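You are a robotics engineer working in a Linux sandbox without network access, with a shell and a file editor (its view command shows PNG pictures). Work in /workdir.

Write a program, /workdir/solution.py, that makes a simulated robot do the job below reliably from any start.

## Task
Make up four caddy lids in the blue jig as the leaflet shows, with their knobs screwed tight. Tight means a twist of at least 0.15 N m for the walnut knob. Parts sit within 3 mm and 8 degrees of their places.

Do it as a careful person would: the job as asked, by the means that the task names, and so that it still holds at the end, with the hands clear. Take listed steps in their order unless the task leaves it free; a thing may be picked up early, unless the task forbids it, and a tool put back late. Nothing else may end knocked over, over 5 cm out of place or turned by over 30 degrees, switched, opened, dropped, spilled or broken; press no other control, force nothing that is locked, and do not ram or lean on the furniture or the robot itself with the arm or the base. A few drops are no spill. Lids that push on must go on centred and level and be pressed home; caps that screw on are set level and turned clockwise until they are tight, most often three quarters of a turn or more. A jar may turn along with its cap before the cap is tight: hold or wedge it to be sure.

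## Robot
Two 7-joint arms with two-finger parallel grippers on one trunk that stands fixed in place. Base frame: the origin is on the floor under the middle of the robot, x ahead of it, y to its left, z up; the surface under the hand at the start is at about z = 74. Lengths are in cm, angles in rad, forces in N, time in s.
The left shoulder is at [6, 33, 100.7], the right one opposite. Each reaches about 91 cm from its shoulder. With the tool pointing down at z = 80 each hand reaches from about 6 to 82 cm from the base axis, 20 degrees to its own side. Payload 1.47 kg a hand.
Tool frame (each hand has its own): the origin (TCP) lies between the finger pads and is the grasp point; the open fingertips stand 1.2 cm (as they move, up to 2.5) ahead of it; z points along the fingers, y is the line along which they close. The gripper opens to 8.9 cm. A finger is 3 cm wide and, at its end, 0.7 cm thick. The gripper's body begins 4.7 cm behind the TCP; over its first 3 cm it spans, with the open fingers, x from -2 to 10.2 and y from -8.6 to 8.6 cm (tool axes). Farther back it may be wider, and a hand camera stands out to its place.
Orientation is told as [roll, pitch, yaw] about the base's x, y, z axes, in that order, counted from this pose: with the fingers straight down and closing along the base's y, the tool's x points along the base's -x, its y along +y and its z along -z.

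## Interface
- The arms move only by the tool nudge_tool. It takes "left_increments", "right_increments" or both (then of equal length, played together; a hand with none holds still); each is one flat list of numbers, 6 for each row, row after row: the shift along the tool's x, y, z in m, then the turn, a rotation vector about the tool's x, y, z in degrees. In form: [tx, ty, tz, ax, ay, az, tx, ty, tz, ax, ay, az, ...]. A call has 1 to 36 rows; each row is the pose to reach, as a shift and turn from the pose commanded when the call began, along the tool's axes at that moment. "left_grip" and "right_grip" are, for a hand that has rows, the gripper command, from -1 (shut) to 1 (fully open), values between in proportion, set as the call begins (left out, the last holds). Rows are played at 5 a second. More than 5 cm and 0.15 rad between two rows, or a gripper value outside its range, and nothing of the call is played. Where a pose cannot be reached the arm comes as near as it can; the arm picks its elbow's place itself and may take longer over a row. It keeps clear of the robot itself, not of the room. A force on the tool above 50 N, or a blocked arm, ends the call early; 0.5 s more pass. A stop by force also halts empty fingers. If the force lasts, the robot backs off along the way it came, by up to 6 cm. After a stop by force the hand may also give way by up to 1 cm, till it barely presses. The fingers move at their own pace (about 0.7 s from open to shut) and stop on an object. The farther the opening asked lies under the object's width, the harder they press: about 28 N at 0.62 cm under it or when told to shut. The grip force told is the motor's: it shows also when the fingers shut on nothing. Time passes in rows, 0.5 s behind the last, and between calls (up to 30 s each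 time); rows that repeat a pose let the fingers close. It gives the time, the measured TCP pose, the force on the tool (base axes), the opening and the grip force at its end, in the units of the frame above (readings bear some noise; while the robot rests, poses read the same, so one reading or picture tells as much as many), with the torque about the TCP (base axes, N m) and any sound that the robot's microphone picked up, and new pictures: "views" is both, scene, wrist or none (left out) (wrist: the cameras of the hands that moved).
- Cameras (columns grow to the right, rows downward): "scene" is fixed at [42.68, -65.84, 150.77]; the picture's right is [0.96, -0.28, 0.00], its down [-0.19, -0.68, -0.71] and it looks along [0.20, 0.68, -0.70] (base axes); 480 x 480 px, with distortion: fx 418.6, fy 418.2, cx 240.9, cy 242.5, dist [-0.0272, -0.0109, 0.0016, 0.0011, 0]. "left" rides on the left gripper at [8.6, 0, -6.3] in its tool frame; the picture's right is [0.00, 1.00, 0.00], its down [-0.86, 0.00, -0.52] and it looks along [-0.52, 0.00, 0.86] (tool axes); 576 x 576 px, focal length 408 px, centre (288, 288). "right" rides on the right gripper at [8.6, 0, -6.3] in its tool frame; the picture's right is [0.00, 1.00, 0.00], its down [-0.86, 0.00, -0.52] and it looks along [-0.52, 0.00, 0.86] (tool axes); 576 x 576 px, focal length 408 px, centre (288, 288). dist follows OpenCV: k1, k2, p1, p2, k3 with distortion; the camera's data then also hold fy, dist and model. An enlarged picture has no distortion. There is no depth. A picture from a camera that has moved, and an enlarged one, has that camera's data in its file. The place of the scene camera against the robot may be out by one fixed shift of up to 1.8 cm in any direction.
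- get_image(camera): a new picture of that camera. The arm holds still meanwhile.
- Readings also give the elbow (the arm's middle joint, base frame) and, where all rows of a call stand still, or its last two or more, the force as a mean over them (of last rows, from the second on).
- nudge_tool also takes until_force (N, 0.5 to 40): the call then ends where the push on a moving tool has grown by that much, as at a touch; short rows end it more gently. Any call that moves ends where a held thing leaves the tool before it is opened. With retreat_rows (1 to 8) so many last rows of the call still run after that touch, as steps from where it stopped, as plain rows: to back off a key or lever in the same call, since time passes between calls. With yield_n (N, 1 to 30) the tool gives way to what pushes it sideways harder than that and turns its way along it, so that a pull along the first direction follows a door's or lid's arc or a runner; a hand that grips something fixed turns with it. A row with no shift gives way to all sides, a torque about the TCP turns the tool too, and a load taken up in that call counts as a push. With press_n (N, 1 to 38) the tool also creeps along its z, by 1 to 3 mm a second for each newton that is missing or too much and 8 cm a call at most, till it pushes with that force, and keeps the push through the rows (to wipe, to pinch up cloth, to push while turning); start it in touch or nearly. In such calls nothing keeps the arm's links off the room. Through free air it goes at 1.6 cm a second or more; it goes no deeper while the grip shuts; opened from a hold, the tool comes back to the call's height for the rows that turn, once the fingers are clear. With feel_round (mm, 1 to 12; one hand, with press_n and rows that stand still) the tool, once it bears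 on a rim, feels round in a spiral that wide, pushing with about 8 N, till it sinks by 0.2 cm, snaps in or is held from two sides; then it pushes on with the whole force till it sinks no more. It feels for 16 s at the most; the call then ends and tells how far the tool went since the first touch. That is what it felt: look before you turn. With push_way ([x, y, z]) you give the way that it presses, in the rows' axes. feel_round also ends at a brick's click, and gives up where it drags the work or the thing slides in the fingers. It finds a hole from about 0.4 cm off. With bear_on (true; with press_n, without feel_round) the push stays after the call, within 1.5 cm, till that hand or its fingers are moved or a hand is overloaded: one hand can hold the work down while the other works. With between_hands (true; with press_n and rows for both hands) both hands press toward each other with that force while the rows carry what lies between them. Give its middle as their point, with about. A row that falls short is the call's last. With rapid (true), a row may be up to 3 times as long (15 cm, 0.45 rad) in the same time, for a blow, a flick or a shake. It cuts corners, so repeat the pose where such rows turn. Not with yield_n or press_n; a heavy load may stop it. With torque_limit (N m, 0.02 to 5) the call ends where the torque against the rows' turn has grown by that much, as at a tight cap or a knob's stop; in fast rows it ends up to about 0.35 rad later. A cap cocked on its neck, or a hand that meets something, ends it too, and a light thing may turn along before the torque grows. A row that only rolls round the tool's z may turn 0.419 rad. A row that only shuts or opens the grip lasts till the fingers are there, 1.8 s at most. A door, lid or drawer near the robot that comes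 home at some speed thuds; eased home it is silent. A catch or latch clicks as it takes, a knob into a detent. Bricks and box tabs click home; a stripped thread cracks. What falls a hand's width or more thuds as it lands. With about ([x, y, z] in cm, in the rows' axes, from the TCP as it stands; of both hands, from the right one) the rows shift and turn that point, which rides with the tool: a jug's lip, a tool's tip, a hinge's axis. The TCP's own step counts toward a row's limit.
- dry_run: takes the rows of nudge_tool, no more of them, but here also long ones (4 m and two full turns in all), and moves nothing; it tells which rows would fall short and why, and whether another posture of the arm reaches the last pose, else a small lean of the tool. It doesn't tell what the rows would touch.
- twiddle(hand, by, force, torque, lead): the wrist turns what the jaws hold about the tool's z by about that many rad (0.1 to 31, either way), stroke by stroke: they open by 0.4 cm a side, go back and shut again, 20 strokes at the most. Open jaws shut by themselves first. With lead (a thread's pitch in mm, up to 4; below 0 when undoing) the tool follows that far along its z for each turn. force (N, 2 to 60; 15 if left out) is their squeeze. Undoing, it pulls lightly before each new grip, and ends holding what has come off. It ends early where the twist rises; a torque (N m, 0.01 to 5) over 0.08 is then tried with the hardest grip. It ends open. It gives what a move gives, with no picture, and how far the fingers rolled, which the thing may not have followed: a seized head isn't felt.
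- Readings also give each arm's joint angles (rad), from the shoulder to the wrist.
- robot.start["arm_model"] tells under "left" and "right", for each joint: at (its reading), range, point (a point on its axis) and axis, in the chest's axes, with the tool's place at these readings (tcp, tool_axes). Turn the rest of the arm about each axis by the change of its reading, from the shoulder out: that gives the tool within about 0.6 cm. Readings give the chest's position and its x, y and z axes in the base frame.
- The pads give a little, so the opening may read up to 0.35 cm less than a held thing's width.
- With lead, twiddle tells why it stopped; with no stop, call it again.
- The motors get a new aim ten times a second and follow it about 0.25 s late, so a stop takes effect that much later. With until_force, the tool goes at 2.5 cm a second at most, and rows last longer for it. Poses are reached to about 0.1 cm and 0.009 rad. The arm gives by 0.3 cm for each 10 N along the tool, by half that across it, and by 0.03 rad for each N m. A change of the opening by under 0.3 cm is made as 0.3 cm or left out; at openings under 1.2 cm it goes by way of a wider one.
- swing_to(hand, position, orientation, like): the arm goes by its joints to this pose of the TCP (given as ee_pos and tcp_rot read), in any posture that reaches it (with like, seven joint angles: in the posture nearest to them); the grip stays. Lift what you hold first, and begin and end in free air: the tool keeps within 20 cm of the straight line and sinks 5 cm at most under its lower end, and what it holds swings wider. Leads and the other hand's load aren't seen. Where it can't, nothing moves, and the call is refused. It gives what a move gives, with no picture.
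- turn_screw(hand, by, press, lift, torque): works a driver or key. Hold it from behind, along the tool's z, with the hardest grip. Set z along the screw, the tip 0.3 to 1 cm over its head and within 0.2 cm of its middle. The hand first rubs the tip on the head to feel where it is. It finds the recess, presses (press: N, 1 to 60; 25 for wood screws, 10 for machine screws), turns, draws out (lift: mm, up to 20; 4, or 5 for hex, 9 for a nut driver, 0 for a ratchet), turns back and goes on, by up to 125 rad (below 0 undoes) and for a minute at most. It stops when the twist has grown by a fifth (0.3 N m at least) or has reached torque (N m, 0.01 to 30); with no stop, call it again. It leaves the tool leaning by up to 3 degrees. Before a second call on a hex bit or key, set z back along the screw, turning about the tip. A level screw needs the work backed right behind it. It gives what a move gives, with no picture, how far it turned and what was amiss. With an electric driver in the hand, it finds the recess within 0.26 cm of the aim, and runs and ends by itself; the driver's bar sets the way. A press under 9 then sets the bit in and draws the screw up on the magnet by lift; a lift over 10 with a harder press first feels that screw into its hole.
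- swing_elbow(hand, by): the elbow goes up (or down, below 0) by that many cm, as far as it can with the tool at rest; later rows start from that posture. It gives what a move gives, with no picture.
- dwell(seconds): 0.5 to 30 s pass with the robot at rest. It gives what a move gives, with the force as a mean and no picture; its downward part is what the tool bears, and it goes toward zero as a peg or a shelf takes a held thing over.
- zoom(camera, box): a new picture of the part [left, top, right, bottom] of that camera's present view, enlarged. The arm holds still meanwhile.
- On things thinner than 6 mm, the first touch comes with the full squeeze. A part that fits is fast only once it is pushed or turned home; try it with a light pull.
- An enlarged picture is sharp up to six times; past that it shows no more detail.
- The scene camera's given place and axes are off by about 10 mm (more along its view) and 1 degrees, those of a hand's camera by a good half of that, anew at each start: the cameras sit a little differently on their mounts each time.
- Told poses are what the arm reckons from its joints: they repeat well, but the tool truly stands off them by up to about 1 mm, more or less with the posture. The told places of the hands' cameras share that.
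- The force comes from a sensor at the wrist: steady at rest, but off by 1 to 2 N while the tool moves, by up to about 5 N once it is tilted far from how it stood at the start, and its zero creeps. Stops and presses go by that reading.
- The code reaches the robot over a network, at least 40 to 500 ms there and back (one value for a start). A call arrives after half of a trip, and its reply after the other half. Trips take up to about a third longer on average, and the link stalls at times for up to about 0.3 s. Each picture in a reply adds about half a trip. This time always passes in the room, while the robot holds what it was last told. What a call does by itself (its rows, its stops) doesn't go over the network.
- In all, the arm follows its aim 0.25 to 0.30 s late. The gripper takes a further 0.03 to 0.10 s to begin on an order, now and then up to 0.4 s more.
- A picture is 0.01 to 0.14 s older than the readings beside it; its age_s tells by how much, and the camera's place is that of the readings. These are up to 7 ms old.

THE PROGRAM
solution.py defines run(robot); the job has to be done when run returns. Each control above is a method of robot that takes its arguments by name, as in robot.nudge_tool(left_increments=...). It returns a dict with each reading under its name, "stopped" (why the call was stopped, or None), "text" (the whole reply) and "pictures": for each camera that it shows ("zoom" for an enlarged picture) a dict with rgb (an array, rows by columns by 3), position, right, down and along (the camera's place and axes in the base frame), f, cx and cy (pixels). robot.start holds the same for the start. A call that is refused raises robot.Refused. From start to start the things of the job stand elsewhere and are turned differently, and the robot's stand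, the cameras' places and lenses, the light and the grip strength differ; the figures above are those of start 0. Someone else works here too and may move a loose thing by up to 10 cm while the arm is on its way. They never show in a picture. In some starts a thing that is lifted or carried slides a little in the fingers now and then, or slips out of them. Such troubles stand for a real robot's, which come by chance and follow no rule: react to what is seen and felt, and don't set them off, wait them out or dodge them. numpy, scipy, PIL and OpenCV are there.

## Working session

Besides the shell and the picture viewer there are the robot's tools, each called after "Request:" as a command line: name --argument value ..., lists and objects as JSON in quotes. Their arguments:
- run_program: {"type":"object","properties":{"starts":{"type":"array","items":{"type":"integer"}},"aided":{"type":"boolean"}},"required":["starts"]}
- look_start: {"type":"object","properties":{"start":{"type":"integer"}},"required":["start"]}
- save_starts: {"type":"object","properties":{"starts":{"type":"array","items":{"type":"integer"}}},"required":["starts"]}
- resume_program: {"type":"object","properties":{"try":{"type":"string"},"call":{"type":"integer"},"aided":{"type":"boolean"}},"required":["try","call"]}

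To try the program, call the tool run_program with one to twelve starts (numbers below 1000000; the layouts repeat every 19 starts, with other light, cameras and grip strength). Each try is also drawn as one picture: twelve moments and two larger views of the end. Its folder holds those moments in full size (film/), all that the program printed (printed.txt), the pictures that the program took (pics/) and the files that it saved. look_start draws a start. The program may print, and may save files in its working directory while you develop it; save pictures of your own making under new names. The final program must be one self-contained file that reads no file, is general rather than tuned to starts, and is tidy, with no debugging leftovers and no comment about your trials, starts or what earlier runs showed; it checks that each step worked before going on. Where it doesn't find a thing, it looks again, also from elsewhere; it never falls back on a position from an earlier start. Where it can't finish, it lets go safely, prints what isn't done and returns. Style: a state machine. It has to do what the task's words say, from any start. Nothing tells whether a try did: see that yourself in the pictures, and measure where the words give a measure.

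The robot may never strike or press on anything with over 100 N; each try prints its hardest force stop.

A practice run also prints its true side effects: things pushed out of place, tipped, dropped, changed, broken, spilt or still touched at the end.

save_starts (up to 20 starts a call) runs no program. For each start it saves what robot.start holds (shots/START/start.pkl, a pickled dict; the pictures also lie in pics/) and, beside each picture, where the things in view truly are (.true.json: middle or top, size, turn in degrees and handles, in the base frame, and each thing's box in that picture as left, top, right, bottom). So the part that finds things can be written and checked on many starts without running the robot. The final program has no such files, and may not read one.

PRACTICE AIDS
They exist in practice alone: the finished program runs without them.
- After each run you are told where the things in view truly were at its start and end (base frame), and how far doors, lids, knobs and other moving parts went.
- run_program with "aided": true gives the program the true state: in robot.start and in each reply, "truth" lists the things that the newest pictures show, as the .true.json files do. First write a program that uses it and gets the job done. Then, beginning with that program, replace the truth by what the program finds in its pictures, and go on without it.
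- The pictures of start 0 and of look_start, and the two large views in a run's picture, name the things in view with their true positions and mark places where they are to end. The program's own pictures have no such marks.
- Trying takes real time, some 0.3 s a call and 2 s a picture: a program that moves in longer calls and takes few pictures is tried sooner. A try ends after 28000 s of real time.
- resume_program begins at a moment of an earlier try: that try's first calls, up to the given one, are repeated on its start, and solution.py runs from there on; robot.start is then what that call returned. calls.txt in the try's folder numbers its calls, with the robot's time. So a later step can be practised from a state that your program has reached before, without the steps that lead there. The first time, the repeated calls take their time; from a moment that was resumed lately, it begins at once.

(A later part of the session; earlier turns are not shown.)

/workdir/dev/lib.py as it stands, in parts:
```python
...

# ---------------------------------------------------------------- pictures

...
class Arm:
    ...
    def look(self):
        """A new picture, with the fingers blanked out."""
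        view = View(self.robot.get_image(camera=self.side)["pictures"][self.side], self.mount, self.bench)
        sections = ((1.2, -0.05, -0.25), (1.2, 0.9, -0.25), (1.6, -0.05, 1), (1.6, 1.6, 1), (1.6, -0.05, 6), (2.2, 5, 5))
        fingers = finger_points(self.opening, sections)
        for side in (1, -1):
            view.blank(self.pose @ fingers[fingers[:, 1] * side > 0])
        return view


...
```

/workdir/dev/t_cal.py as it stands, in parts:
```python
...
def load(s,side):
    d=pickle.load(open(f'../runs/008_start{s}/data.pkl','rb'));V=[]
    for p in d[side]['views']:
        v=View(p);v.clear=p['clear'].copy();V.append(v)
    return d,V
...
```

Request:
run_program --starts '[0,5,7,23]'

```text
start 0: the program ran to its end; ended at 685 s after 417 calls; force stops 0; side effects: lids knob is still touched; picture: runs/010_start0/film.png
truly, at the start (base frame, cm): lid core middle [52.9, 22.2, 75.8], turned -176.0 degrees; lid seal middle [75.1, 33.7, 75.7], turned -90.0 degrees; bamboo top middle [59.4, -38.1, 74.6], turned 140.0 degrees; lid core middle [54.7, 44.0, 75.8], turned 1.0 degrees; lid seal middle [75.1, 24.7, 75.7], turned -90.0 degrees; bamboo top middle [52.8, -17.7, 74.6], turned -12.0 degrees; lid core middle [60.2, 29.9, 75.8], turned -149.0 degrees; lid seal middle [83.1, 33.7, 75.7], turned -90.0 degrees; bamboo top middle [83.0, -2.9, 74.6], turned 124.0 degrees; lid core middle [61.7, 51.7, 75.8], turned 14.0 degrees; lid seal middle [83.1, 24.7, 75.7], turned -90.0 degrees; bamboo top middle [61.2, -18.2, 74.6], turned -87.0 degrees; walnut knob middle [54.9, -4.4, 75.3], turned -82.0 degrees; walnut knob middle [55.9, -9.9, 75.3], turned 105.0 degrees; walnut knob middle [92.5, -22.8, 75.3], turned -7.0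 degrees; walnut knob middle [65.1, -10.1, 75.3], turned -163.0 degrees
truly, at the end (base frame, cm): lid core middle [72.8, 1.2, 76.6], turned -180.0 degrees; bamboo top middle [56.4, 24.8, 76.5], turned 59.0 degrees; lid core middle [56.4, 24.8, 75.8], turned -121.0 degrees; bamboo top middle [72.7, 10.8, 77.3], turned 0.0 degrees; lid core middle [63.2, 1.2, 76.6], turned 179.0 degrees; lid seal middle [72.9, 1.2, 76.4], turned -90.0 degrees; bamboo top middle [72.8, 1.2, 77.3], turned 90.0 degrees; lid core middle [72.8, 10.8, 76.6], turned 0.0 degrees; lid seal middle [72.8, 10.8, 76.4], turned -90.0 degrees; bamboo top middle [63.2, 1.2, 77.3], turned -93.0 degrees; walnut knob middle [56.4, 24.8, 78.9], turned -141.0 degrees; walnut knob middle [35.7, 49.9, 98.1], turned -99.0 degrees; walnut knob middle [92.5, -22.8, 75.3], turned -7.0 degrees; walnut knob middle [63.2, 1.2, 79.2], turned 9.0 degrees
take: the core is not in the left hand
retry: the knob does not go in
retry: the knob does not go in
carry: the left hand did not arrive: the arm fell short
carry: the left hand did not arrive: the arm fell short
carry: the left hand did not arrive: the arm fell short
carry: the left hand did not arrive: the arm fell short
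finish: the left hand did not arrive: the arm fell short
Not done: knob of lid 1, knob of lid 2, knob of lid 3
The knob of lid 4 bore 0.191 N m.
sim 685 s, real 856 s, 417 calls

start 5: the program ran to its end; ended at 842 s after 479 calls; force stops 0; side effects: none; picture: runs/010_start5/film.png
truly, at the start (base frame, cm): lid core middle [31.9, -5.0, 75.8], turned 73.0 degrees; lid seal middle [51.5, 25.7, 75.7], turned -96.0 degrees; bamboo top middle [63.2, -6.8, 74.6], turned 63.0 degrees; lid core middle [29.0, 8.2, 75.8], turned -69.0 degrees; lid seal middle [50.6, 16.8, 75.7], turned -96.0 degrees; bamboo top middle [50.0, -24.8, 74.6], turned -96.0 degrees; lid core middle [32.7, 40.8, 75.8], turned -61.0 degrees; lid seal middle [59.4, 25.0, 75.7], turned -96.0 degrees; bamboo top middle [63.3, -22.9, 74.6], turned 78.0 degrees; lid core middle [51.1, 39.4, 75.8], turned 18.0 degrees; lid seal middle [58.5, 16.0, 75.7], turned -96.0 degrees; bamboo top middle [39.1, -26.2, 74.6], turned 147.0 degrees; walnut knob middle [51.3, -42.7, 75.3], turned -64.0 degrees; walnut knob middle [35.5, -38.1, 75.3], turned 176.0 degrees; walnut knob middle [35.4, -17.3, 75.3], turned -67.0 degrees; walnut knob middle [77.8, -27.0, 75.3], turned 155.0 degrees
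truly, at the end (base frame, cm): lid core middle [43.2, -8.8, 76.6], turned 90.0 degrees; lid seal middle [43.2, 0.8, 76.4], turned -89.0 degrees; bamboo top middle [43.3, 0.8, 77.3], turned 90.0 degrees; lid core middle [52.8, 0.8, 76.6], turned -90.0 degrees; bamboo top middle [43.2, -8.8, 77.3], turned -92.0 degrees; lid core middle [52.8, -8.8, 76.6], turned -91.0 degrees; bamboo top middle [52.8, -8.9, 77.3], turned 88.0 degrees; lid core middle [43.2, 0.8, 76.6], turned 0.0 degrees; bamboo top middle [52.8, 0.8, 77.3], turned 179.0 degrees; walnut knob middle [43.2, -8.8, 79.2], turned 109.0 degrees; walnut knob middle [52.8, -8.8, 79.2], turned -10.0 degrees; walnut knob middle [52.8, 0.8, 79.2], turned 102.0 degrees; tea brick middle [44.0, 83.0, 74.9], turned -89.0 degrees; seal board middle [55.0, 20.9, 74.7], turned -96.0 degrees
no knob can be found within reach
Not done: knob of lid 3
The knob of lid 1 bore 0.213 N m.
The knob of lid 2 bore 0.191 N m.
The knob of lid 4 bore 0.185 N m.
sim 842 s, real 993 s, 479 calls

start 7: the program ran to its end; ended at 417 s after 276 calls; force stops 0; side effects: none; picture: runs/010_start7/film.png
truly, at the start (base frame, cm): lid core middle [83.1, 16.9, 75.8], turned -20.0 degrees; lid seal middle [62.5, 20.6, 75.7], turned -82.0 degrees; bamboo top middle [79.2, -38.8, 74.6], turned -166.0 degrees; lid core middle [69.8, 33.0, 75.8], turned -40.0 degrees; lid seal middle [63.8, 11.7, 75.7], turned -82.0 degrees; bamboo top middle [77.6, -6.7, 74.6], turned -173.0 degrees; lid core middle [48.0, -9.0, 75.8], turned -52.0 degrees; lid seal middle [70.4, 21.8, 75.7], turned -82.0 degrees; bamboo top middle [77.9, 2.1, 74.6], turned 7.0 degrees; lid core middle [56.5, 33.6, 75.8], turned -153.0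 degrees; lid seal middle [71.7, 12.8, 75.7], turned -82.0 degrees; bamboo top middle [56.7, -45.2, 74.6], turned -109.0 degrees; walnut knob middle [58.8, -55.4, 75.3], turned -59.0 degrees; walnut knob middle [75.5, -30.3, 75.3], turned -45.0 degrees; walnut knob middle [47.1, -23.8, 75.3], turned 91.0 degrees; walnut knob middle [69.0, -33.1, 75.3], turned -93.0 degrees
truly, at the end (base frame, cm): bamboo top middle [79.2, -38.8, 74.6], turned -166.0 degrees; bamboo top middle [56.7, -45.2, 74.6], turned -109.0 degrees; walnut knob middle [58.8, -55.4, 75.3], turned -59.0 degrees; walnut knob middle [75.5, -30.3, 75.3], turned -45.0 degrees; walnut knob middle [69.0, -33.1, 75.3], turned -93.0 degrees; tea brick middle [59.0, 78.0, 74.9], turned -89.0 degrees
take: the core is not in the left hand
carry: the left hand did not arrive: stopped in row 13 (left hand): the held thing left the tool; the commanded pose is now the measured one
no seal can be found within reach
Not done: top of lid 1, knob of lid 1, seal of lid 2, top of lid 2, knob of lid 2, top of lid 3, knob of lid 3, top of lid 4, knob of lid 4
sim 417 s, real 406 s, 276 calls

start 23: the program ran to its end; ended at 375 s after 225 calls; force stops 0; side effects: none; picture: runs/010_start23/film.png
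truly, at the start (base frame, cm): lid core middle [37.7, 26.1, 75.8], turned -20.0 degrees; lid seal middle [54.2, 34.9, 75.7], turned -96.0 degrees; bamboo top middle [51.6, -12.3, 74.6], turned -83.0 degrees; lid core middle [73.6, 13.6, 75.8], turned -152.0 degrees; lid seal middle [53.3, 25.9, 75.7], turned -96.0 degrees; bamboo top middle [43.2, 3.2, 74.6], turned -171.0 degrees; lid core middle [72.7, 26.8, 75.8], turned 83.0 degrees; lid seal middle [62.1, 34.1, 75.7], turned -96.0 degrees; bamboo top middle [40.3, -10.0, 74.6], turned -38.0 degrees; lid core middle [53.4, 44.4, 75.8], turned 162.0 degrees; lid seal middle [61.2, 25.1, 75.7], turned -96.0 degrees; bamboo top middle [64.1, -16.1, 74.6], turned 103.0 degrees; walnut knob middle [70.3, 2.4, 75.3], turned 59.0 degrees; walnut knob middle [74.3, -18.0, 75.3], turned -179.0 degrees; walnut knob middle [45.1, 10.4, 75.3], turned 16.0 degrees; walnut knob middle [53.3, -32.0, 75.3], turned -83.0 degrees
truly, at the end (base frame, cm): lid core middle [53.2, 1.2, 76.6], turned 1.0 degrees; lid seal middle [54.2, 34.9, 75.7], turned -96.0 degrees; bamboo top middle [43.2, 3.2, 74.6], turned -171.0 degrees; lid seal middle [62.1, 34.1, 75.7], turned -96.0 degrees; bamboo top middle [40.3, -10.0, 74.6], turned -38.0 degrees; bamboo top middle [64.1, -16.1, 74.6], turned 103.0 degrees; walnut knob middle [74.3, -18.0, 75.3], turned -179.0 degrees; walnut knob middle [53.3, -32.0, 75.3], turned -83.0 degrees; seal board middle [57.7, 30.0, 74.7], turned -96.0 degrees
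align: the core does not lie properly in the fingers
carry: the left hand did not arrive: stopped in row 6 (left hand): the held thing left the tool; the commanded pose is now the measured one
take: the core is not in the left hand
no core can be found within reach
Not done: seal of lid 1, top of lid 1, knob of lid 1, core of lid 2, seal of lid 2, top of lid 2, knob of lid 2, seal of lid 3, top of lid 3, knob of lid 3, seal of lid 4, top of lid 4, knob of lid 4
sim 375 s, real 353 s, 225 calls
```

```bash
cd /workdir; cat > dev/pic.py <<'EOF'
import pickle,sys,numpy as np,cv2
# pic.py run:idx run:idx ... -> tmp/a.png
ims=[];L={}
for a in sys.argv[1:]:
    r,ii=a.split(':')
    L[r]=L.get(r) or pickle.load(open(f'/workdir/runs/{r}/log.pkl','rb'))[1]
    for i in map(int,ii.split(',')):
        while L[r][i][0]!='get_image': i+=1
        p=list(L[r][i][2]['pictures'].values())[0];im=cv2.imdecode(p['rgb'],1)[...,::-1]
        im=np.ascontiguousarray((255*(im/255)**.75).astype(np.uint8));cv2.putText(im,f'{r} {i}',(5,20),0,.6,(0,255,255),2);ims.append(im)
n=min(3,len(ims));ims+=[ims[0]*0]*(-len(ims)%n)
cv2.imwrite('/workdir/tmp/a.png',np.vstack([np.hstack(ims[i:i+n]) for i in range(0,len(ims),n)]))
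EOF
grep -B7 -A9 "core is not" runs/010_start0/trace.txt | cut -c1-150; echo ...; sed -n '/choose knob/,$p' runs/010_start0/trace.txt | grep -v "release\|check" | cut -c1-150 | head -75
```

```text
    82 #60-61 align held [-0.06  0.05  3.14] [ 0.25 -0.39  0.54] seat [0.03 0.02 0.03]
    88 #61-63 insert h 0.04 off [-0.   -0.06] F [-0.1  0.1  0.5] q [ 0.37  0.7   0.    1.61  0.01  0.83 -1.21]
    91 #63-65 release 
           find_seated core [-0.02  0.05 -0.  ] [ 0.68 -0.2   0.18] 0.87
    91 #65-66 check 
    91 #66-66 choose core [52.71 22.3  73.96] left pitch 0 swing 108>119 pocket 3
    94 #66-69 approach [52.75 22.33 73.97] q [ 0.26  0.19 -0.03  2.16  0.01  0.79 -1.28]
   !! take the core is not in the left hand
   100 #69-72 take w 2.81 f 0.1 held [0.  0.  3.2]
   103 #72-74 recover 
   106 #74-77 search 
   106 #77-77 choose core [60.03 30.17 73.93] left pitch 0 swing 214>209 pocket 3
   115 #77-82 approach [59.99 30.04 73.93] q [ 0.07  0.37 -0.01  1.91 -0.    0.87  0.59]
   121 #82-85 take w 4.39 f 28.2 held [0.  0.  3.2]
   125 #85-88 carry 
           find_held core [ 0.18 -0.01  0.1 ] [ 0.15 -0.1   0.7 ] 0.86
   125 #88-89 align held [-0.18 -0.01  3.1 ] [ 0.15 -0.1   0.7 ] seat [-0.02  0.03  0.06]
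...
   393 #248-248 choose knob [64.85 -9.87 74.02] right pitch 0 swing 81>90 pocket 3
   401 #248-251 approach [ 65.   -10.08  74.07] q [-0.    0.74  0.52  1.42 -0.39  1.09 -1.5 ]
   407 #251-254 take w 2.55 f 27.5 held [0.   0.   3.02]
   411 #254-257 carry 
           find_held knob [-0.03 -0.02  0.12] [ 0.1  -0.11 -0.  ] 0.79
           find_seated top [ 0.05  0.05 -0.04] [ 0.15  0.02 -0.12] 0.93
   411 #257-258 align held [ 0.03 -0.02  2.9 ] [ 0.1  -0.11 -0.  ] seat [ 0.05  0.05 -0.04]
   415 #258-260 insert h 0.16 off [-0.    0.02] F [-0.7 -0.1  0. ] q [ 0.23  0.91  0.49  1.23 -0.43  1.1  -1.36]
   422 #260-265 start_thread 
   485 #265-289 screw 
   493 #289-297 tighten {3: np.float64(0.19084969016133058)}
           find_seated knob [-0.1   0.02  0.15] [-0.3  1.7  0. ] 0.91
   496 #300-300 choose knob [54.84 -4.28 73.99] left pitch 0 swing 292>277 pocket 2
   513 #300-307 approach [54.83 -4.3  74.01] q [ 0.66  0.6  -0.01  1.55  0.    0.99  1.95]
   518 #307-310 take w 2.6 f 27.7 held [0.   0.   3.02]
   522 #310-313 carry 
           find_held knob [-0.24 -0.09  0.07] [ 0.03  0.37 -0.  ] 0.84
           find_seated top [ 0.04 -0.   -0.06] [ 0.14 -0.06 -0.37] 0.92
   522 #313-314 align held [ 0.24 -0.09  2.95] [ 0.03  0.37 -0.  ] seat [ 0.04 -0.   -0.06]
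   526 #314-316 insert h 0.29 off [-0.05  0.04] F [ 0.4  0.2 -0.5] q [ 0.42  0.65 -0.06  1.58  0.06  0.92  1.65]
   532 #316-320 start_thread 
   532 #320-320 retry 
   542 #320-325 carry 
           find_held knob [ 0.04 -0.09 -0.03] [-0.05  2.1   0.  ] 0.78
           find_seated top [ 0.02 -0.06 -0.01] [-0.06 -0.01 -0.65] 0.19
   542 #325-326 align held [ 0.19 -0.18  2.98] [-0.02  2.48  0.  ] seat [0. 0. 0.]
   545 #326-328 insert h 0.71 off [0.05 0.04] F [ 0.5  0.4 -0.3] q [0.32 0.64 0.04 1.57 0.01 0.93 1.67]
   545 #328-328 retry 
   548 #328-331 carry 
           find_held knob [-0.01  0.13  0.  ] [-0.03  0.01  0.  ] 0.82
           find_seated top [ 0.13 -0.04 -0.01] [-0.06 -0.02 -1.56] 0.24
   548 #331-332 align held [ 0.2  -0.05  2.98] [-0.05  2.49  0.  ] seat [0. 0. 0.]
   551 #332-334 insert h 0.73 off [ 0.04 -0.01] F [ 0.3  0.1 -0.1] q [0.32 0.63 0.04 1.59 0.03 0.91 1.66]
   551 #334-334 retry 
   553 #334-337 carry 
           find_held knob [ 0.02 -0.13 -0.01] [0.06 0.13 0.  ] 0.80
           find_seated top [ 0.1  -0.02 -0.02] [ 0.   -0.01 -1.14] 0.17
   553 #337-338 align held [ 0.17 -0.18  2.99] [0.   2.62 0.  ] seat [0. 0. 0.]
   556 #338-340 insert h 0.68 off [-0.06 -0.03] F [0.3 0.  0. ] q [0.33 0.64 0.04 1.58 0.02 0.93 1.66]
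   !! retry the knob does not go in
   556 #340-340 retry 
   556 #340-340 recover 
   560 #340-343 carry 
           find_held knob [0.05 0.09 0.07] [-0.03 -2.08 -0.  ] 0.85
   560 #343-344 align held [ 0.12 -0.09  2.92] [-0.02  0.53  0.  ] seat [0. 0. 0.]
   563 #344-346 insert h 2.68 off [0.34 0.  ] F [-0.5  0.6  1.9] q [ 0.19  0.41 -0.03  2.04  0.03  0.7   1.45]
   566 #349-349 choose knob [ 55.83 -10.    74.06] left pitch 0 swing 311>322 pocket 2
   572 #349-352 approach [55.77 -9.8  73.99] q [ 0.68  0.77  0.04  1.26 -0.03  1.11  2.29]
   577 #352-355 take w 2.55 f 27.8 held [0.   0.   3.02]
   582 #355-358 carry 
           find_held knob [-0.2   0.01  0.02] [0.12 0.14 0.  ] 0.87
           find_seated top [ 0.27 -0.13 -0.02] [-0.01 -0.16  0.23] 0.51
   582 #358-359 align held [0.2  0.01 3.  ] [0.12 0.14 0.  ] seat [ 0.27 -0.13 -0.02]
   586 #359-361 insert h -0.42 off [ 0.04 -0.04] F [ 0.4  0.4 -0.4] q [ 0.44  0.67 -0.09  1.56  0.07  0.92  2.43]
   592 #361-365 start_thread 
   592 #365-365 retry 
   604 #365-370 carry 
           find_held knob [-0.01 -0.04 -0.02] [-0.02 -0.09 -0.  ] 0.85
           find_seated top [ 0.29 -0.13 -0.01] [-0.01 -0.21  0.15] 0.56
   604 #370-371 align held [ 0.22 -0.03  3.02] [ 0.1   0.05 -0.  ] seat [ 0.29 -0.13 -0.01]
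   608 #371-373 insert h -0.41 off [-0.03 -0.01] F [ 0.6  0.2 -0.4] q [ 0.37  0.67 -0.    1.56  0.01  0.91  2.47]
   614 #373-377 start_thread 
   614 #377-377 retry 
   626 #377-382 carry 
           find_held knob [0.04 0.03 0.03] [-0.01 -0.16 -0.  ] 0.79
           find_seated top [ 0.27 -0.12  0.02] [-0.   -0.18  0.13] 0.48
   626 #382-383 align held [ 0.18 -0.01  2.99] [ 0.08 -0.1  -0.  ] seat [ 0.27 -0.12  0.02]
   630 #383-385 insert h -0.50 off [0.   0.02] F [ 0.2  0.4 -0.8] q [ 0.39  0.67 -0.03  1.57  0.02  0.91  2.45]
   636 #385-389 start_thread 
   636 #389-389 retry 
   647 #389-394 carry 
           find_held knob [-0.03 -0.03 -0.02] [ 0.05  0.1  -0.  ] 0.85
           find_seated top [ 0.26 -0.13  0.  ] [-0.04 -0.18  0.15] 0.52
   647 #394-395 align held [ 0.21 -0.03  3.  ] [ 0.14 -0.01 -0.  ] seat [ 0.26 -0.12  0.  ]
   651 #395-397 insert h -0.41 off [-0.07  0.02] F [ 0.2  0.3 -0.6] q [ 0.38  0.67 -0.01  1.57  0.01  0.91  2.47]
```

```bash
cd /workdir; ls; wc -l src/*.py; ls runs | tail -20; cat dev/mk.sh; cat dev/wrap.py
```

```text
dev
pics
runs
shots
solution.py
src
start0
tile.py
tmp
   96 src/10_head.py
  149 src/20_shapes.py
  239 src/30_view.py
   49 src/35_find.py
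  173 src/40_arm.py
  145 src/50_bench.py
  130 src/60_plan.py
  389 src/70_job.py
 1370 total
002_start4
003_start4
004_start4
005_start4
006_start4
007_start4
008_start0
008_start12
008_start16
008_start5
008_start7
008_start9
009_start4
010_start0
010_start23
010_start5
010_start7
#!/bin/bash
# usage: mk.sh [extra.py]   -> solution.py = program + extra
cd /workdir; cat src/*.py > dev/lib.py; cat src/*.py "$@" > solution.py


# ---- development wrapper
import pickle as _pickle, time as _time, traceback as _tb


class _Log:
    def __init__(self, robot):
        self._r, self.start, self.Refused, self.log = robot, robot.start, robot.Refused, []
        self.t = 0

    def __getattr__(self, name):
        def call(**k):
            try:
                r = getattr(self._r, name)(**k)
            except self.Refused as e:
                self.log.append((name, k, str(e))); raise
            self.t = r.get("time_s", self.t)
            q = dict(r)
            if r.get("pictures"):
                q["pictures"] = {c: dict(p, rgb=cv2.imencode(".png", p["rgb"])[1]) for c, p in r["pictures"].items()}
            self.log.append((name, k, q))
            return r
        return call


def _trace(job, robot, out):
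    np.set_printoptions(suppress=True, linewidth=200, precision=2)
    def say(*a):
        out(" ".join(str(x) for x in a))
    def hook(name):
        f = getattr(Job, name)
        def g():
            n0 = len(robot.log)
            try:
                return f(job)
            except Setback as e:
                say("   !!", name, e); raise
            finally:
                p = job.plan
                a = p.arm if p else job.busy
                x = ""
                if name == "calibrate": x = f"{job.busy.mount[:3]} {np.degrees(job.busy.mount[3:])} {job.bench.jig.pos} {[len(job.bench.parts(k)) for k in KINDS]}"
                if name == "choose" and p: x = f"{p.part.kind.name} {p.part.pose.pos} {a.side} pitch {np.degrees(p.pitch):.0f} swing {np.degrees(a.swing(p.take)):.0f}>{np.degrees(a.swing(p.put)):.0f} pocket {p.pocket}"
                if name == "approach": x = f"{p.part.pose.pos} q {a.read('joint angles')}"
                if name == "take": x = f"w {a.opening} f {a.read('grip_force')} held {job.held.pos if job.held else None}"
                if name == "align" and job.held and job.seat: x = f"held {job.held.pos} {np.degrees(turn_vector((Pose.tool((0,0,0),0,p.pitch)@job.held).rot))} seat {job.seat.pos-p.place.pos}"
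                if name == "insert" and job.held:
                    x = f"h {job.height_over_seat():.2f} off {((a.pose@job.held).pos-job.seat.pos)[:2]} F {a.read('force')} q {a.read('joint angles')}"
                if name == "tighten": x = f"{job.twists}"
                say(f"{robot.t:6.0f} #{n0}-{len(robot.log)} {name}", x)
        g.__name__ = name
        setattr(job, name, g)
    for name in dir(Job):
        f = getattr(Job, name)
        if callable(f) and not name.startswith("_") and f.__code__.co_argcount == 1 and name not in ("run", "report", "twist", "height_over_seat", "confirm_hold", "new_grip"):
            hook(name)
    G = globals()
    for name in ("find_held", "find_seated"):
        def w(view, kind, e, *a, _f=G.setdefault("_o" + name, G[name]), _n=name):
            p, s = _f(view, kind, e, *a)
            o = e.inverse() @ p
            say("          ", _n, kind.name, o.pos, np.degrees(turn_vector(o.rot)), f"{s:.2f}")
            return p, s
        G[name] = w


def run(robot):
    robot = _Log(robot)
    job = Job(robot)
    f = open("trace.txt", "w")
    _trace(job, robot, lambda s: (f.write(s + "\n"), f.flush()))
    t = _time.time()
    try:
        job.run()
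    except Exception:
        print(_tb.format_exc()[-900:])
    finally:
        _pickle.dump((robot.start, robot.log), open("log.pkl", "wb"))
        print(f"sim {robot.t:.0f} s, real {_time.time() - t:.0f} s, {len(robot.log)} calls")
```

```bash
cd /workdir; cat src/10_head.py src/20_shapes.py
```

```text
"""Makes up four caddy lids in the blue jig: cores, seals, bamboo tops, then knobs screwed tight.

Lengths are in cm and angles in rad, in the robot's base frame unless a name says otherwise.
"""
from dataclasses import dataclass, replace
from functools import cached_property
from itertools import combinations, product

import cv2
import numpy as np
from scipy.optimize import least_squares, linear_sum_assignment
from scipy.spatial.transform import Rotation

TABLE = 74.0
UP = np.array([0.0, 0.0, 1.0])
QUARTER = np.pi / 2


# ---------------------------------------------------------------- poses

def wrap(angle, period=2 * np.pi):
    return (angle + period / 2) % period - period / 2


def turn(vector):
    return Rotation.from_rotvec(vector).as_matrix()


def turn_vector(matrix):
    return Rotation.from_matrix(matrix).as_rotvec()


def unit(vectors):
    return vectors / (np.linalg.norm(vectors, axis=-1, keepdims=True) + 1e-9)


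class Pose:
    """A rigid placement; the columns of rot are its axes."""

    def __init__(self, pos=(0, 0, 0), rot=None):
        self.pos = np.array(pos, float)
        self.rot = np.eye(3) if rot is None else np.array(rot, float)

    @staticmethod
    def level(pos, yaw=0.0):
        return Pose(pos, turn(UP * yaw))

    @staticmethod
    def tool(pos, yaw, pitch=0.0):
        """A hand pointing down, turned by yaw and leaning by pitch about its closing line."""
        return Pose(pos, turn(UP * yaw) @ turn([0, pitch + np.pi, 0]))

    def __matmul__(self, other):
        if isinstance(other, Pose):
            return Pose(self.pos + self.rot @ other.pos, self.rot @ other.rot)
        return np.asarray(other) @ self.rot.T + self.pos

    def inverse(self):
        return Pose(-self.rot.T @ self.pos, self.rot.T)

    def shifted(self, shift):
        return Pose(self.pos + shift, self.rot)

    def nudged(self, step):
        """Shifted and turned along its own axes by the six numbers of step."""
        return self @ Pose(step[:3], turn(np.array(step[3:], float)))

    def spun(self, angle, centre):
        """Turned about the plumb line through centre."""
        spin = turn(UP * angle)
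        return Pose(centre + spin @ (self.pos - centre), spin @ self.rot)

    def backed(self, distance):
        """Drawn back along its own z."""
        return self.shifted(-distance * self.rot[:, 2])

    def at_height(self, z):
        return Pose([*self.pos[:2], z], self.rot)

    @property
    def yaw(self):
        return np.arctan2(-self.rot[0, 1], self.rot[1, 1])

    @property
    def tilt(self):
        return np.arccos(np.clip(self.rot[2, 2], -1, 1))


class Setback(Exception):
    """A step did not work out."""


def apart(a, b):
    """Horizontal distance between two poses."""
    return np.linalg.norm((a.pos - b.pos)[:2])


# ---------------------------------------------------------------- shapes

def polygon(sides, half, z):
    """Corners, anticlockwise, of a square of that half width or of a circle of that radius."""
    angles = (np.arange(sides) + 0.5) * 2 * np.pi / sides
    radius = half * np.sqrt(2) if sides == 4 else half
    return np.column_stack([radius * np.cos(angles), radius * np.sin(angles), np.full(sides, z)])


def edge_samples(start, end, face_a, face_b, sharp, spacing=0.6):
    """Rows of point, direction, the normals of the two faces, and whether a crease shows."""
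    count = max(1, round(np.linalg.norm(end - start) / spacing))
    return [np.r_[start + (end - start) * (k + 0.5) / count, unit(end - start), face_a, face_b, sharp]
            for k in range(count)]


class Solid:
    """A convex stack of rings, each given as (half width, height)."""

    def __init__(self, sides, *rings):
        self.rings = np.array([polygon(sides, *ring) for ring in rings])
        following = np.roll(self.rings, -1, axis=1)
        walls = unit(np.cross(following[:-1] - self.rings[:-1], self.rings[1:] - self.rings[:-1]))
        faces = np.concatenate([np.tile(-UP, (1, sides, 1)), walls, np.tile(UP, (1, sides, 1))])
        self.normals = faces.reshape(-1, 3)
        self.offsets = (faces * np.concatenate([self.rings[:1], self.rings])).sum(2).ravel()
        self.samples = []
        for i, k in product(range(len(rings)), range(sides)):
            top = i == len(rings) - 1
            self.samples += edge_samples(self.rings[i, k], following[i, k], faces[i, k], faces[i + 1, k],
                                         top or sides == 4)
            if not top and rings[i + 1][1] - rings[i][1] > 0.3:
                self.samples += edge_samples(self.rings[i, k], self.rings[i + 1, k], walls[i, k - 1],
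                                             walls[i, k], False, spacing=0.35)

    def hides(self, points, eye):
        gap = self.offsets - points @ self.normals.T
        rate = (eye - points) @ self.normals.T
        crossing = gap / np.where(np.abs(rate) < 1e-9, 1e-9, rate)
        enters = np.where(rate < 0, crossing, 0).max(1)
        leaves = np.where(rate >= 0, crossing, 1).min(1)
        return leaves - enters > 0.002


class Shape:
    """The edges of a thing in its own frame, save those that it or the solids of behind hide."""
    signed = False

    def __init__(self, *solids, holes=(), behind=()):
        self.solids = (*solids, *behind)
        samples = [row for solid in solids for row in solid.samples]
        for rim in holes:
            for start, end in zip(rim, np.roll(rim, -1, axis=0)):
                samples += edge_samples(start, end, UP, UP, True)
        self.samples = np.array(samples)
        self.corners = np.concatenate([solid.rings.reshape(-1, 3) for solid in solids])

    def edges(self, eye):
        """Points and directions of the edges that show from eye."""
        points = self.samples[:, :3]
        first = ((eye - points) * self.samples[:, 6:9]).sum(1) > 0
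        second = ((eye - points) * self.samples[:, 9:12]).sum(1) > 0
        shows = (first ^ second) | (first & (self.samples[:, 12] > 0))
        for solid in self.solids:
            shows[shows] = ~solid.hides(points[shows], eye)
        return points[shows], self.samples[shows, 3:6]


class JigShape:
    """The outlines of the jig's blue body; its origin is at the height of the pockets' floor."""
    signed = True
    FLOOR, DEPTH, CHAMFER = 0.8, 0.7, 0.12
    BODY, PLATE, LABEL, POCKET = (8.53, 8.53), (9.0, 11.5), (0.81, 2.51), (2.265, 2.265)
    POCKETS = np.array([(x, y, 0.0) for x, y in product((4.8, -4.8), (4.8, -4.8))])

    def __init__(self):
        body, label = self.outline((0, 0, 0), self.BODY, 1, 15), self.outline((0, 0, 0), self.LABEL, -1, 7)
        pockets = [row for centre in self.POCKETS for row in self.outline(centre, self.POCKET, -1, 7)]
        self.points, self.outward = np.array(body + label + pockets).transpose(1, 0, 2)
        self.on_body, self.on_label, _ = np.repeat(np.eye(3, dtype=bool), (len(body), len(label), len(pockets)), 1)

    @staticmethod
    def outline(centre, halves, sign, count):
        rows = []
        for axis, side, share in product((0, 1), (1, -1), np.linspace(-0.75, 0.75, count)):
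            normal, along = np.eye(3)[axis] * side, np.eye(3)[1 - axis]
            rows.append((centre + normal * halves[axis] + along * halves[1 - axis] * share, normal * sign))
        return rows

    def edges(self, eye):
        """Where the blue ends as seen from eye; the blue lies to the left of each direction."""
        faces_eye = ((eye - self.points) * self.outward).sum(1) > 0
        heights = np.where(self.on_label, self.DEPTH + 0.03, np.where(faces_eye, 0, self.DEPTH - self.CHAMFER))
        shows = ~(self.on_body & faces_eye & (self.outward[:, 0] != 0))
        return (self.points + np.outer(heights, UP))[shows], np.cross(UP, self.outward)[shows]

    def pattern(self, yaw, cell):
        """A top view, 1 on the blue and 0 elsewhere, with NaN outside the jig's surroundings."""
        steps = np.arange(-round(15 / cell), round(15 / cell) + 1) * cell
        x, y = np.meshgrid(steps, steps, indexing="ij")
        local = np.abs(np.dstack([x, y]) @ turn(UP * yaw)[:2, :2])
        blue = (local < self.BODY).all(2) & ~(local < self.LABEL).all(2)
        blue &= ~(np.abs(local - self.POCKETS[0, :2]) < self.POCKET).all(2)
        return np.where((local < np.add(self.BODY, 1.5)).all(2), blue, np.nan)


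JIG = JigShape()


def core_solids(z):
    """Base, step and stud of a core whose underside is at z."""
    return (Solid(4, (2.2, z + 0.08), (2.2, z + 1.38)), Solid(4, (1.8, z + 1.38), (1.8, z + 2.1), (1.66, z + 2.29)),
            Solid(8, (0.3, z + 2.29), (0.3, z + 3.58), (0.21, z + 3.7)))


@dataclass(frozen=True, eq=False)
class Kind:
    """A kind of part. Its frame's origin is the middle of its underside, and heights count from there."""
    name: str
    shape: Shape        # on its own
    seated: Shape       # as it shows on the parts that went in before it
    width: float        # across the faces that are gripped
    body: float         # height without the stud
    height: float       # height with the stud
    seat: float         # how far over the pocket's floor it comes to rest
    lead_in: float      # how far over its seat it may first touch
    tip_height: float   # the fingertips' lowest point
    face_top: float     # where the gripped faces end
    squeeze: float      # how far under its width the fingers are asked to go
    square: bool = True


CORE_SHAPE = Shape(*core_solids(0))
RING, LID = Solid(4, (2.55, 0), (2.55, 0.5)), Solid(4, (2.8, 0), (2.8, 1.2))
KNOB_SHAPE = Shape(Solid(24, (0.87, 0), (0.87, 0.4)), Solid(24, (0.87, 0.4), (1.3, 0.85), (1.3, 2.2), (1.03, 2.6)))
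CORE = Kind("core", CORE_SHAPE, CORE_SHAPE,
            width=4.4, body=2.3, height=3.7, seat=0.0, lead_in=0.7, tip_height=0.8, face_top=1.38, squeeze=1.6)
SEAL = Kind("seal", Shape(RING, holes=[polygon(4, 1.845, 0.5)]), Shape(RING, core_solids(-1.4)[2]),
            width=5.1, body=0.5, height=0.5, seat=1.4, lead_in=0.9, tip_height=-0.4, face_top=0.5, squeeze=0.7)
TOP = Kind("top", Shape(LID, holes=[polygon(12, 0.4, 1.2)]), Shape(LID, core_solids(-1.9)[2]),
           width=5.6, body=1.2, height=1.2, seat=1.9, lead_in=1.8, tip_height=0.25, face_top=1.2, squeeze=1.2)
KNOB = Kind("knob", KNOB_SHAPE, KNOB_SHAPE,
            width=2.6, body=2.6, height=2.6, seat=3.63, lead_in=0.2, tip_height=0.5, face_top=2.2, squeeze=2.6,
            square=False)
KINDS = (CORE, SEAL, TOP, KNOB)
RAILS = 1.5          # height of the rails on which the seals are laid out
THREAD = 0.53        # how far a knob sinks from the thread's start till it is tight
PITCH = 0.1          # how far it sinks in one turn
```

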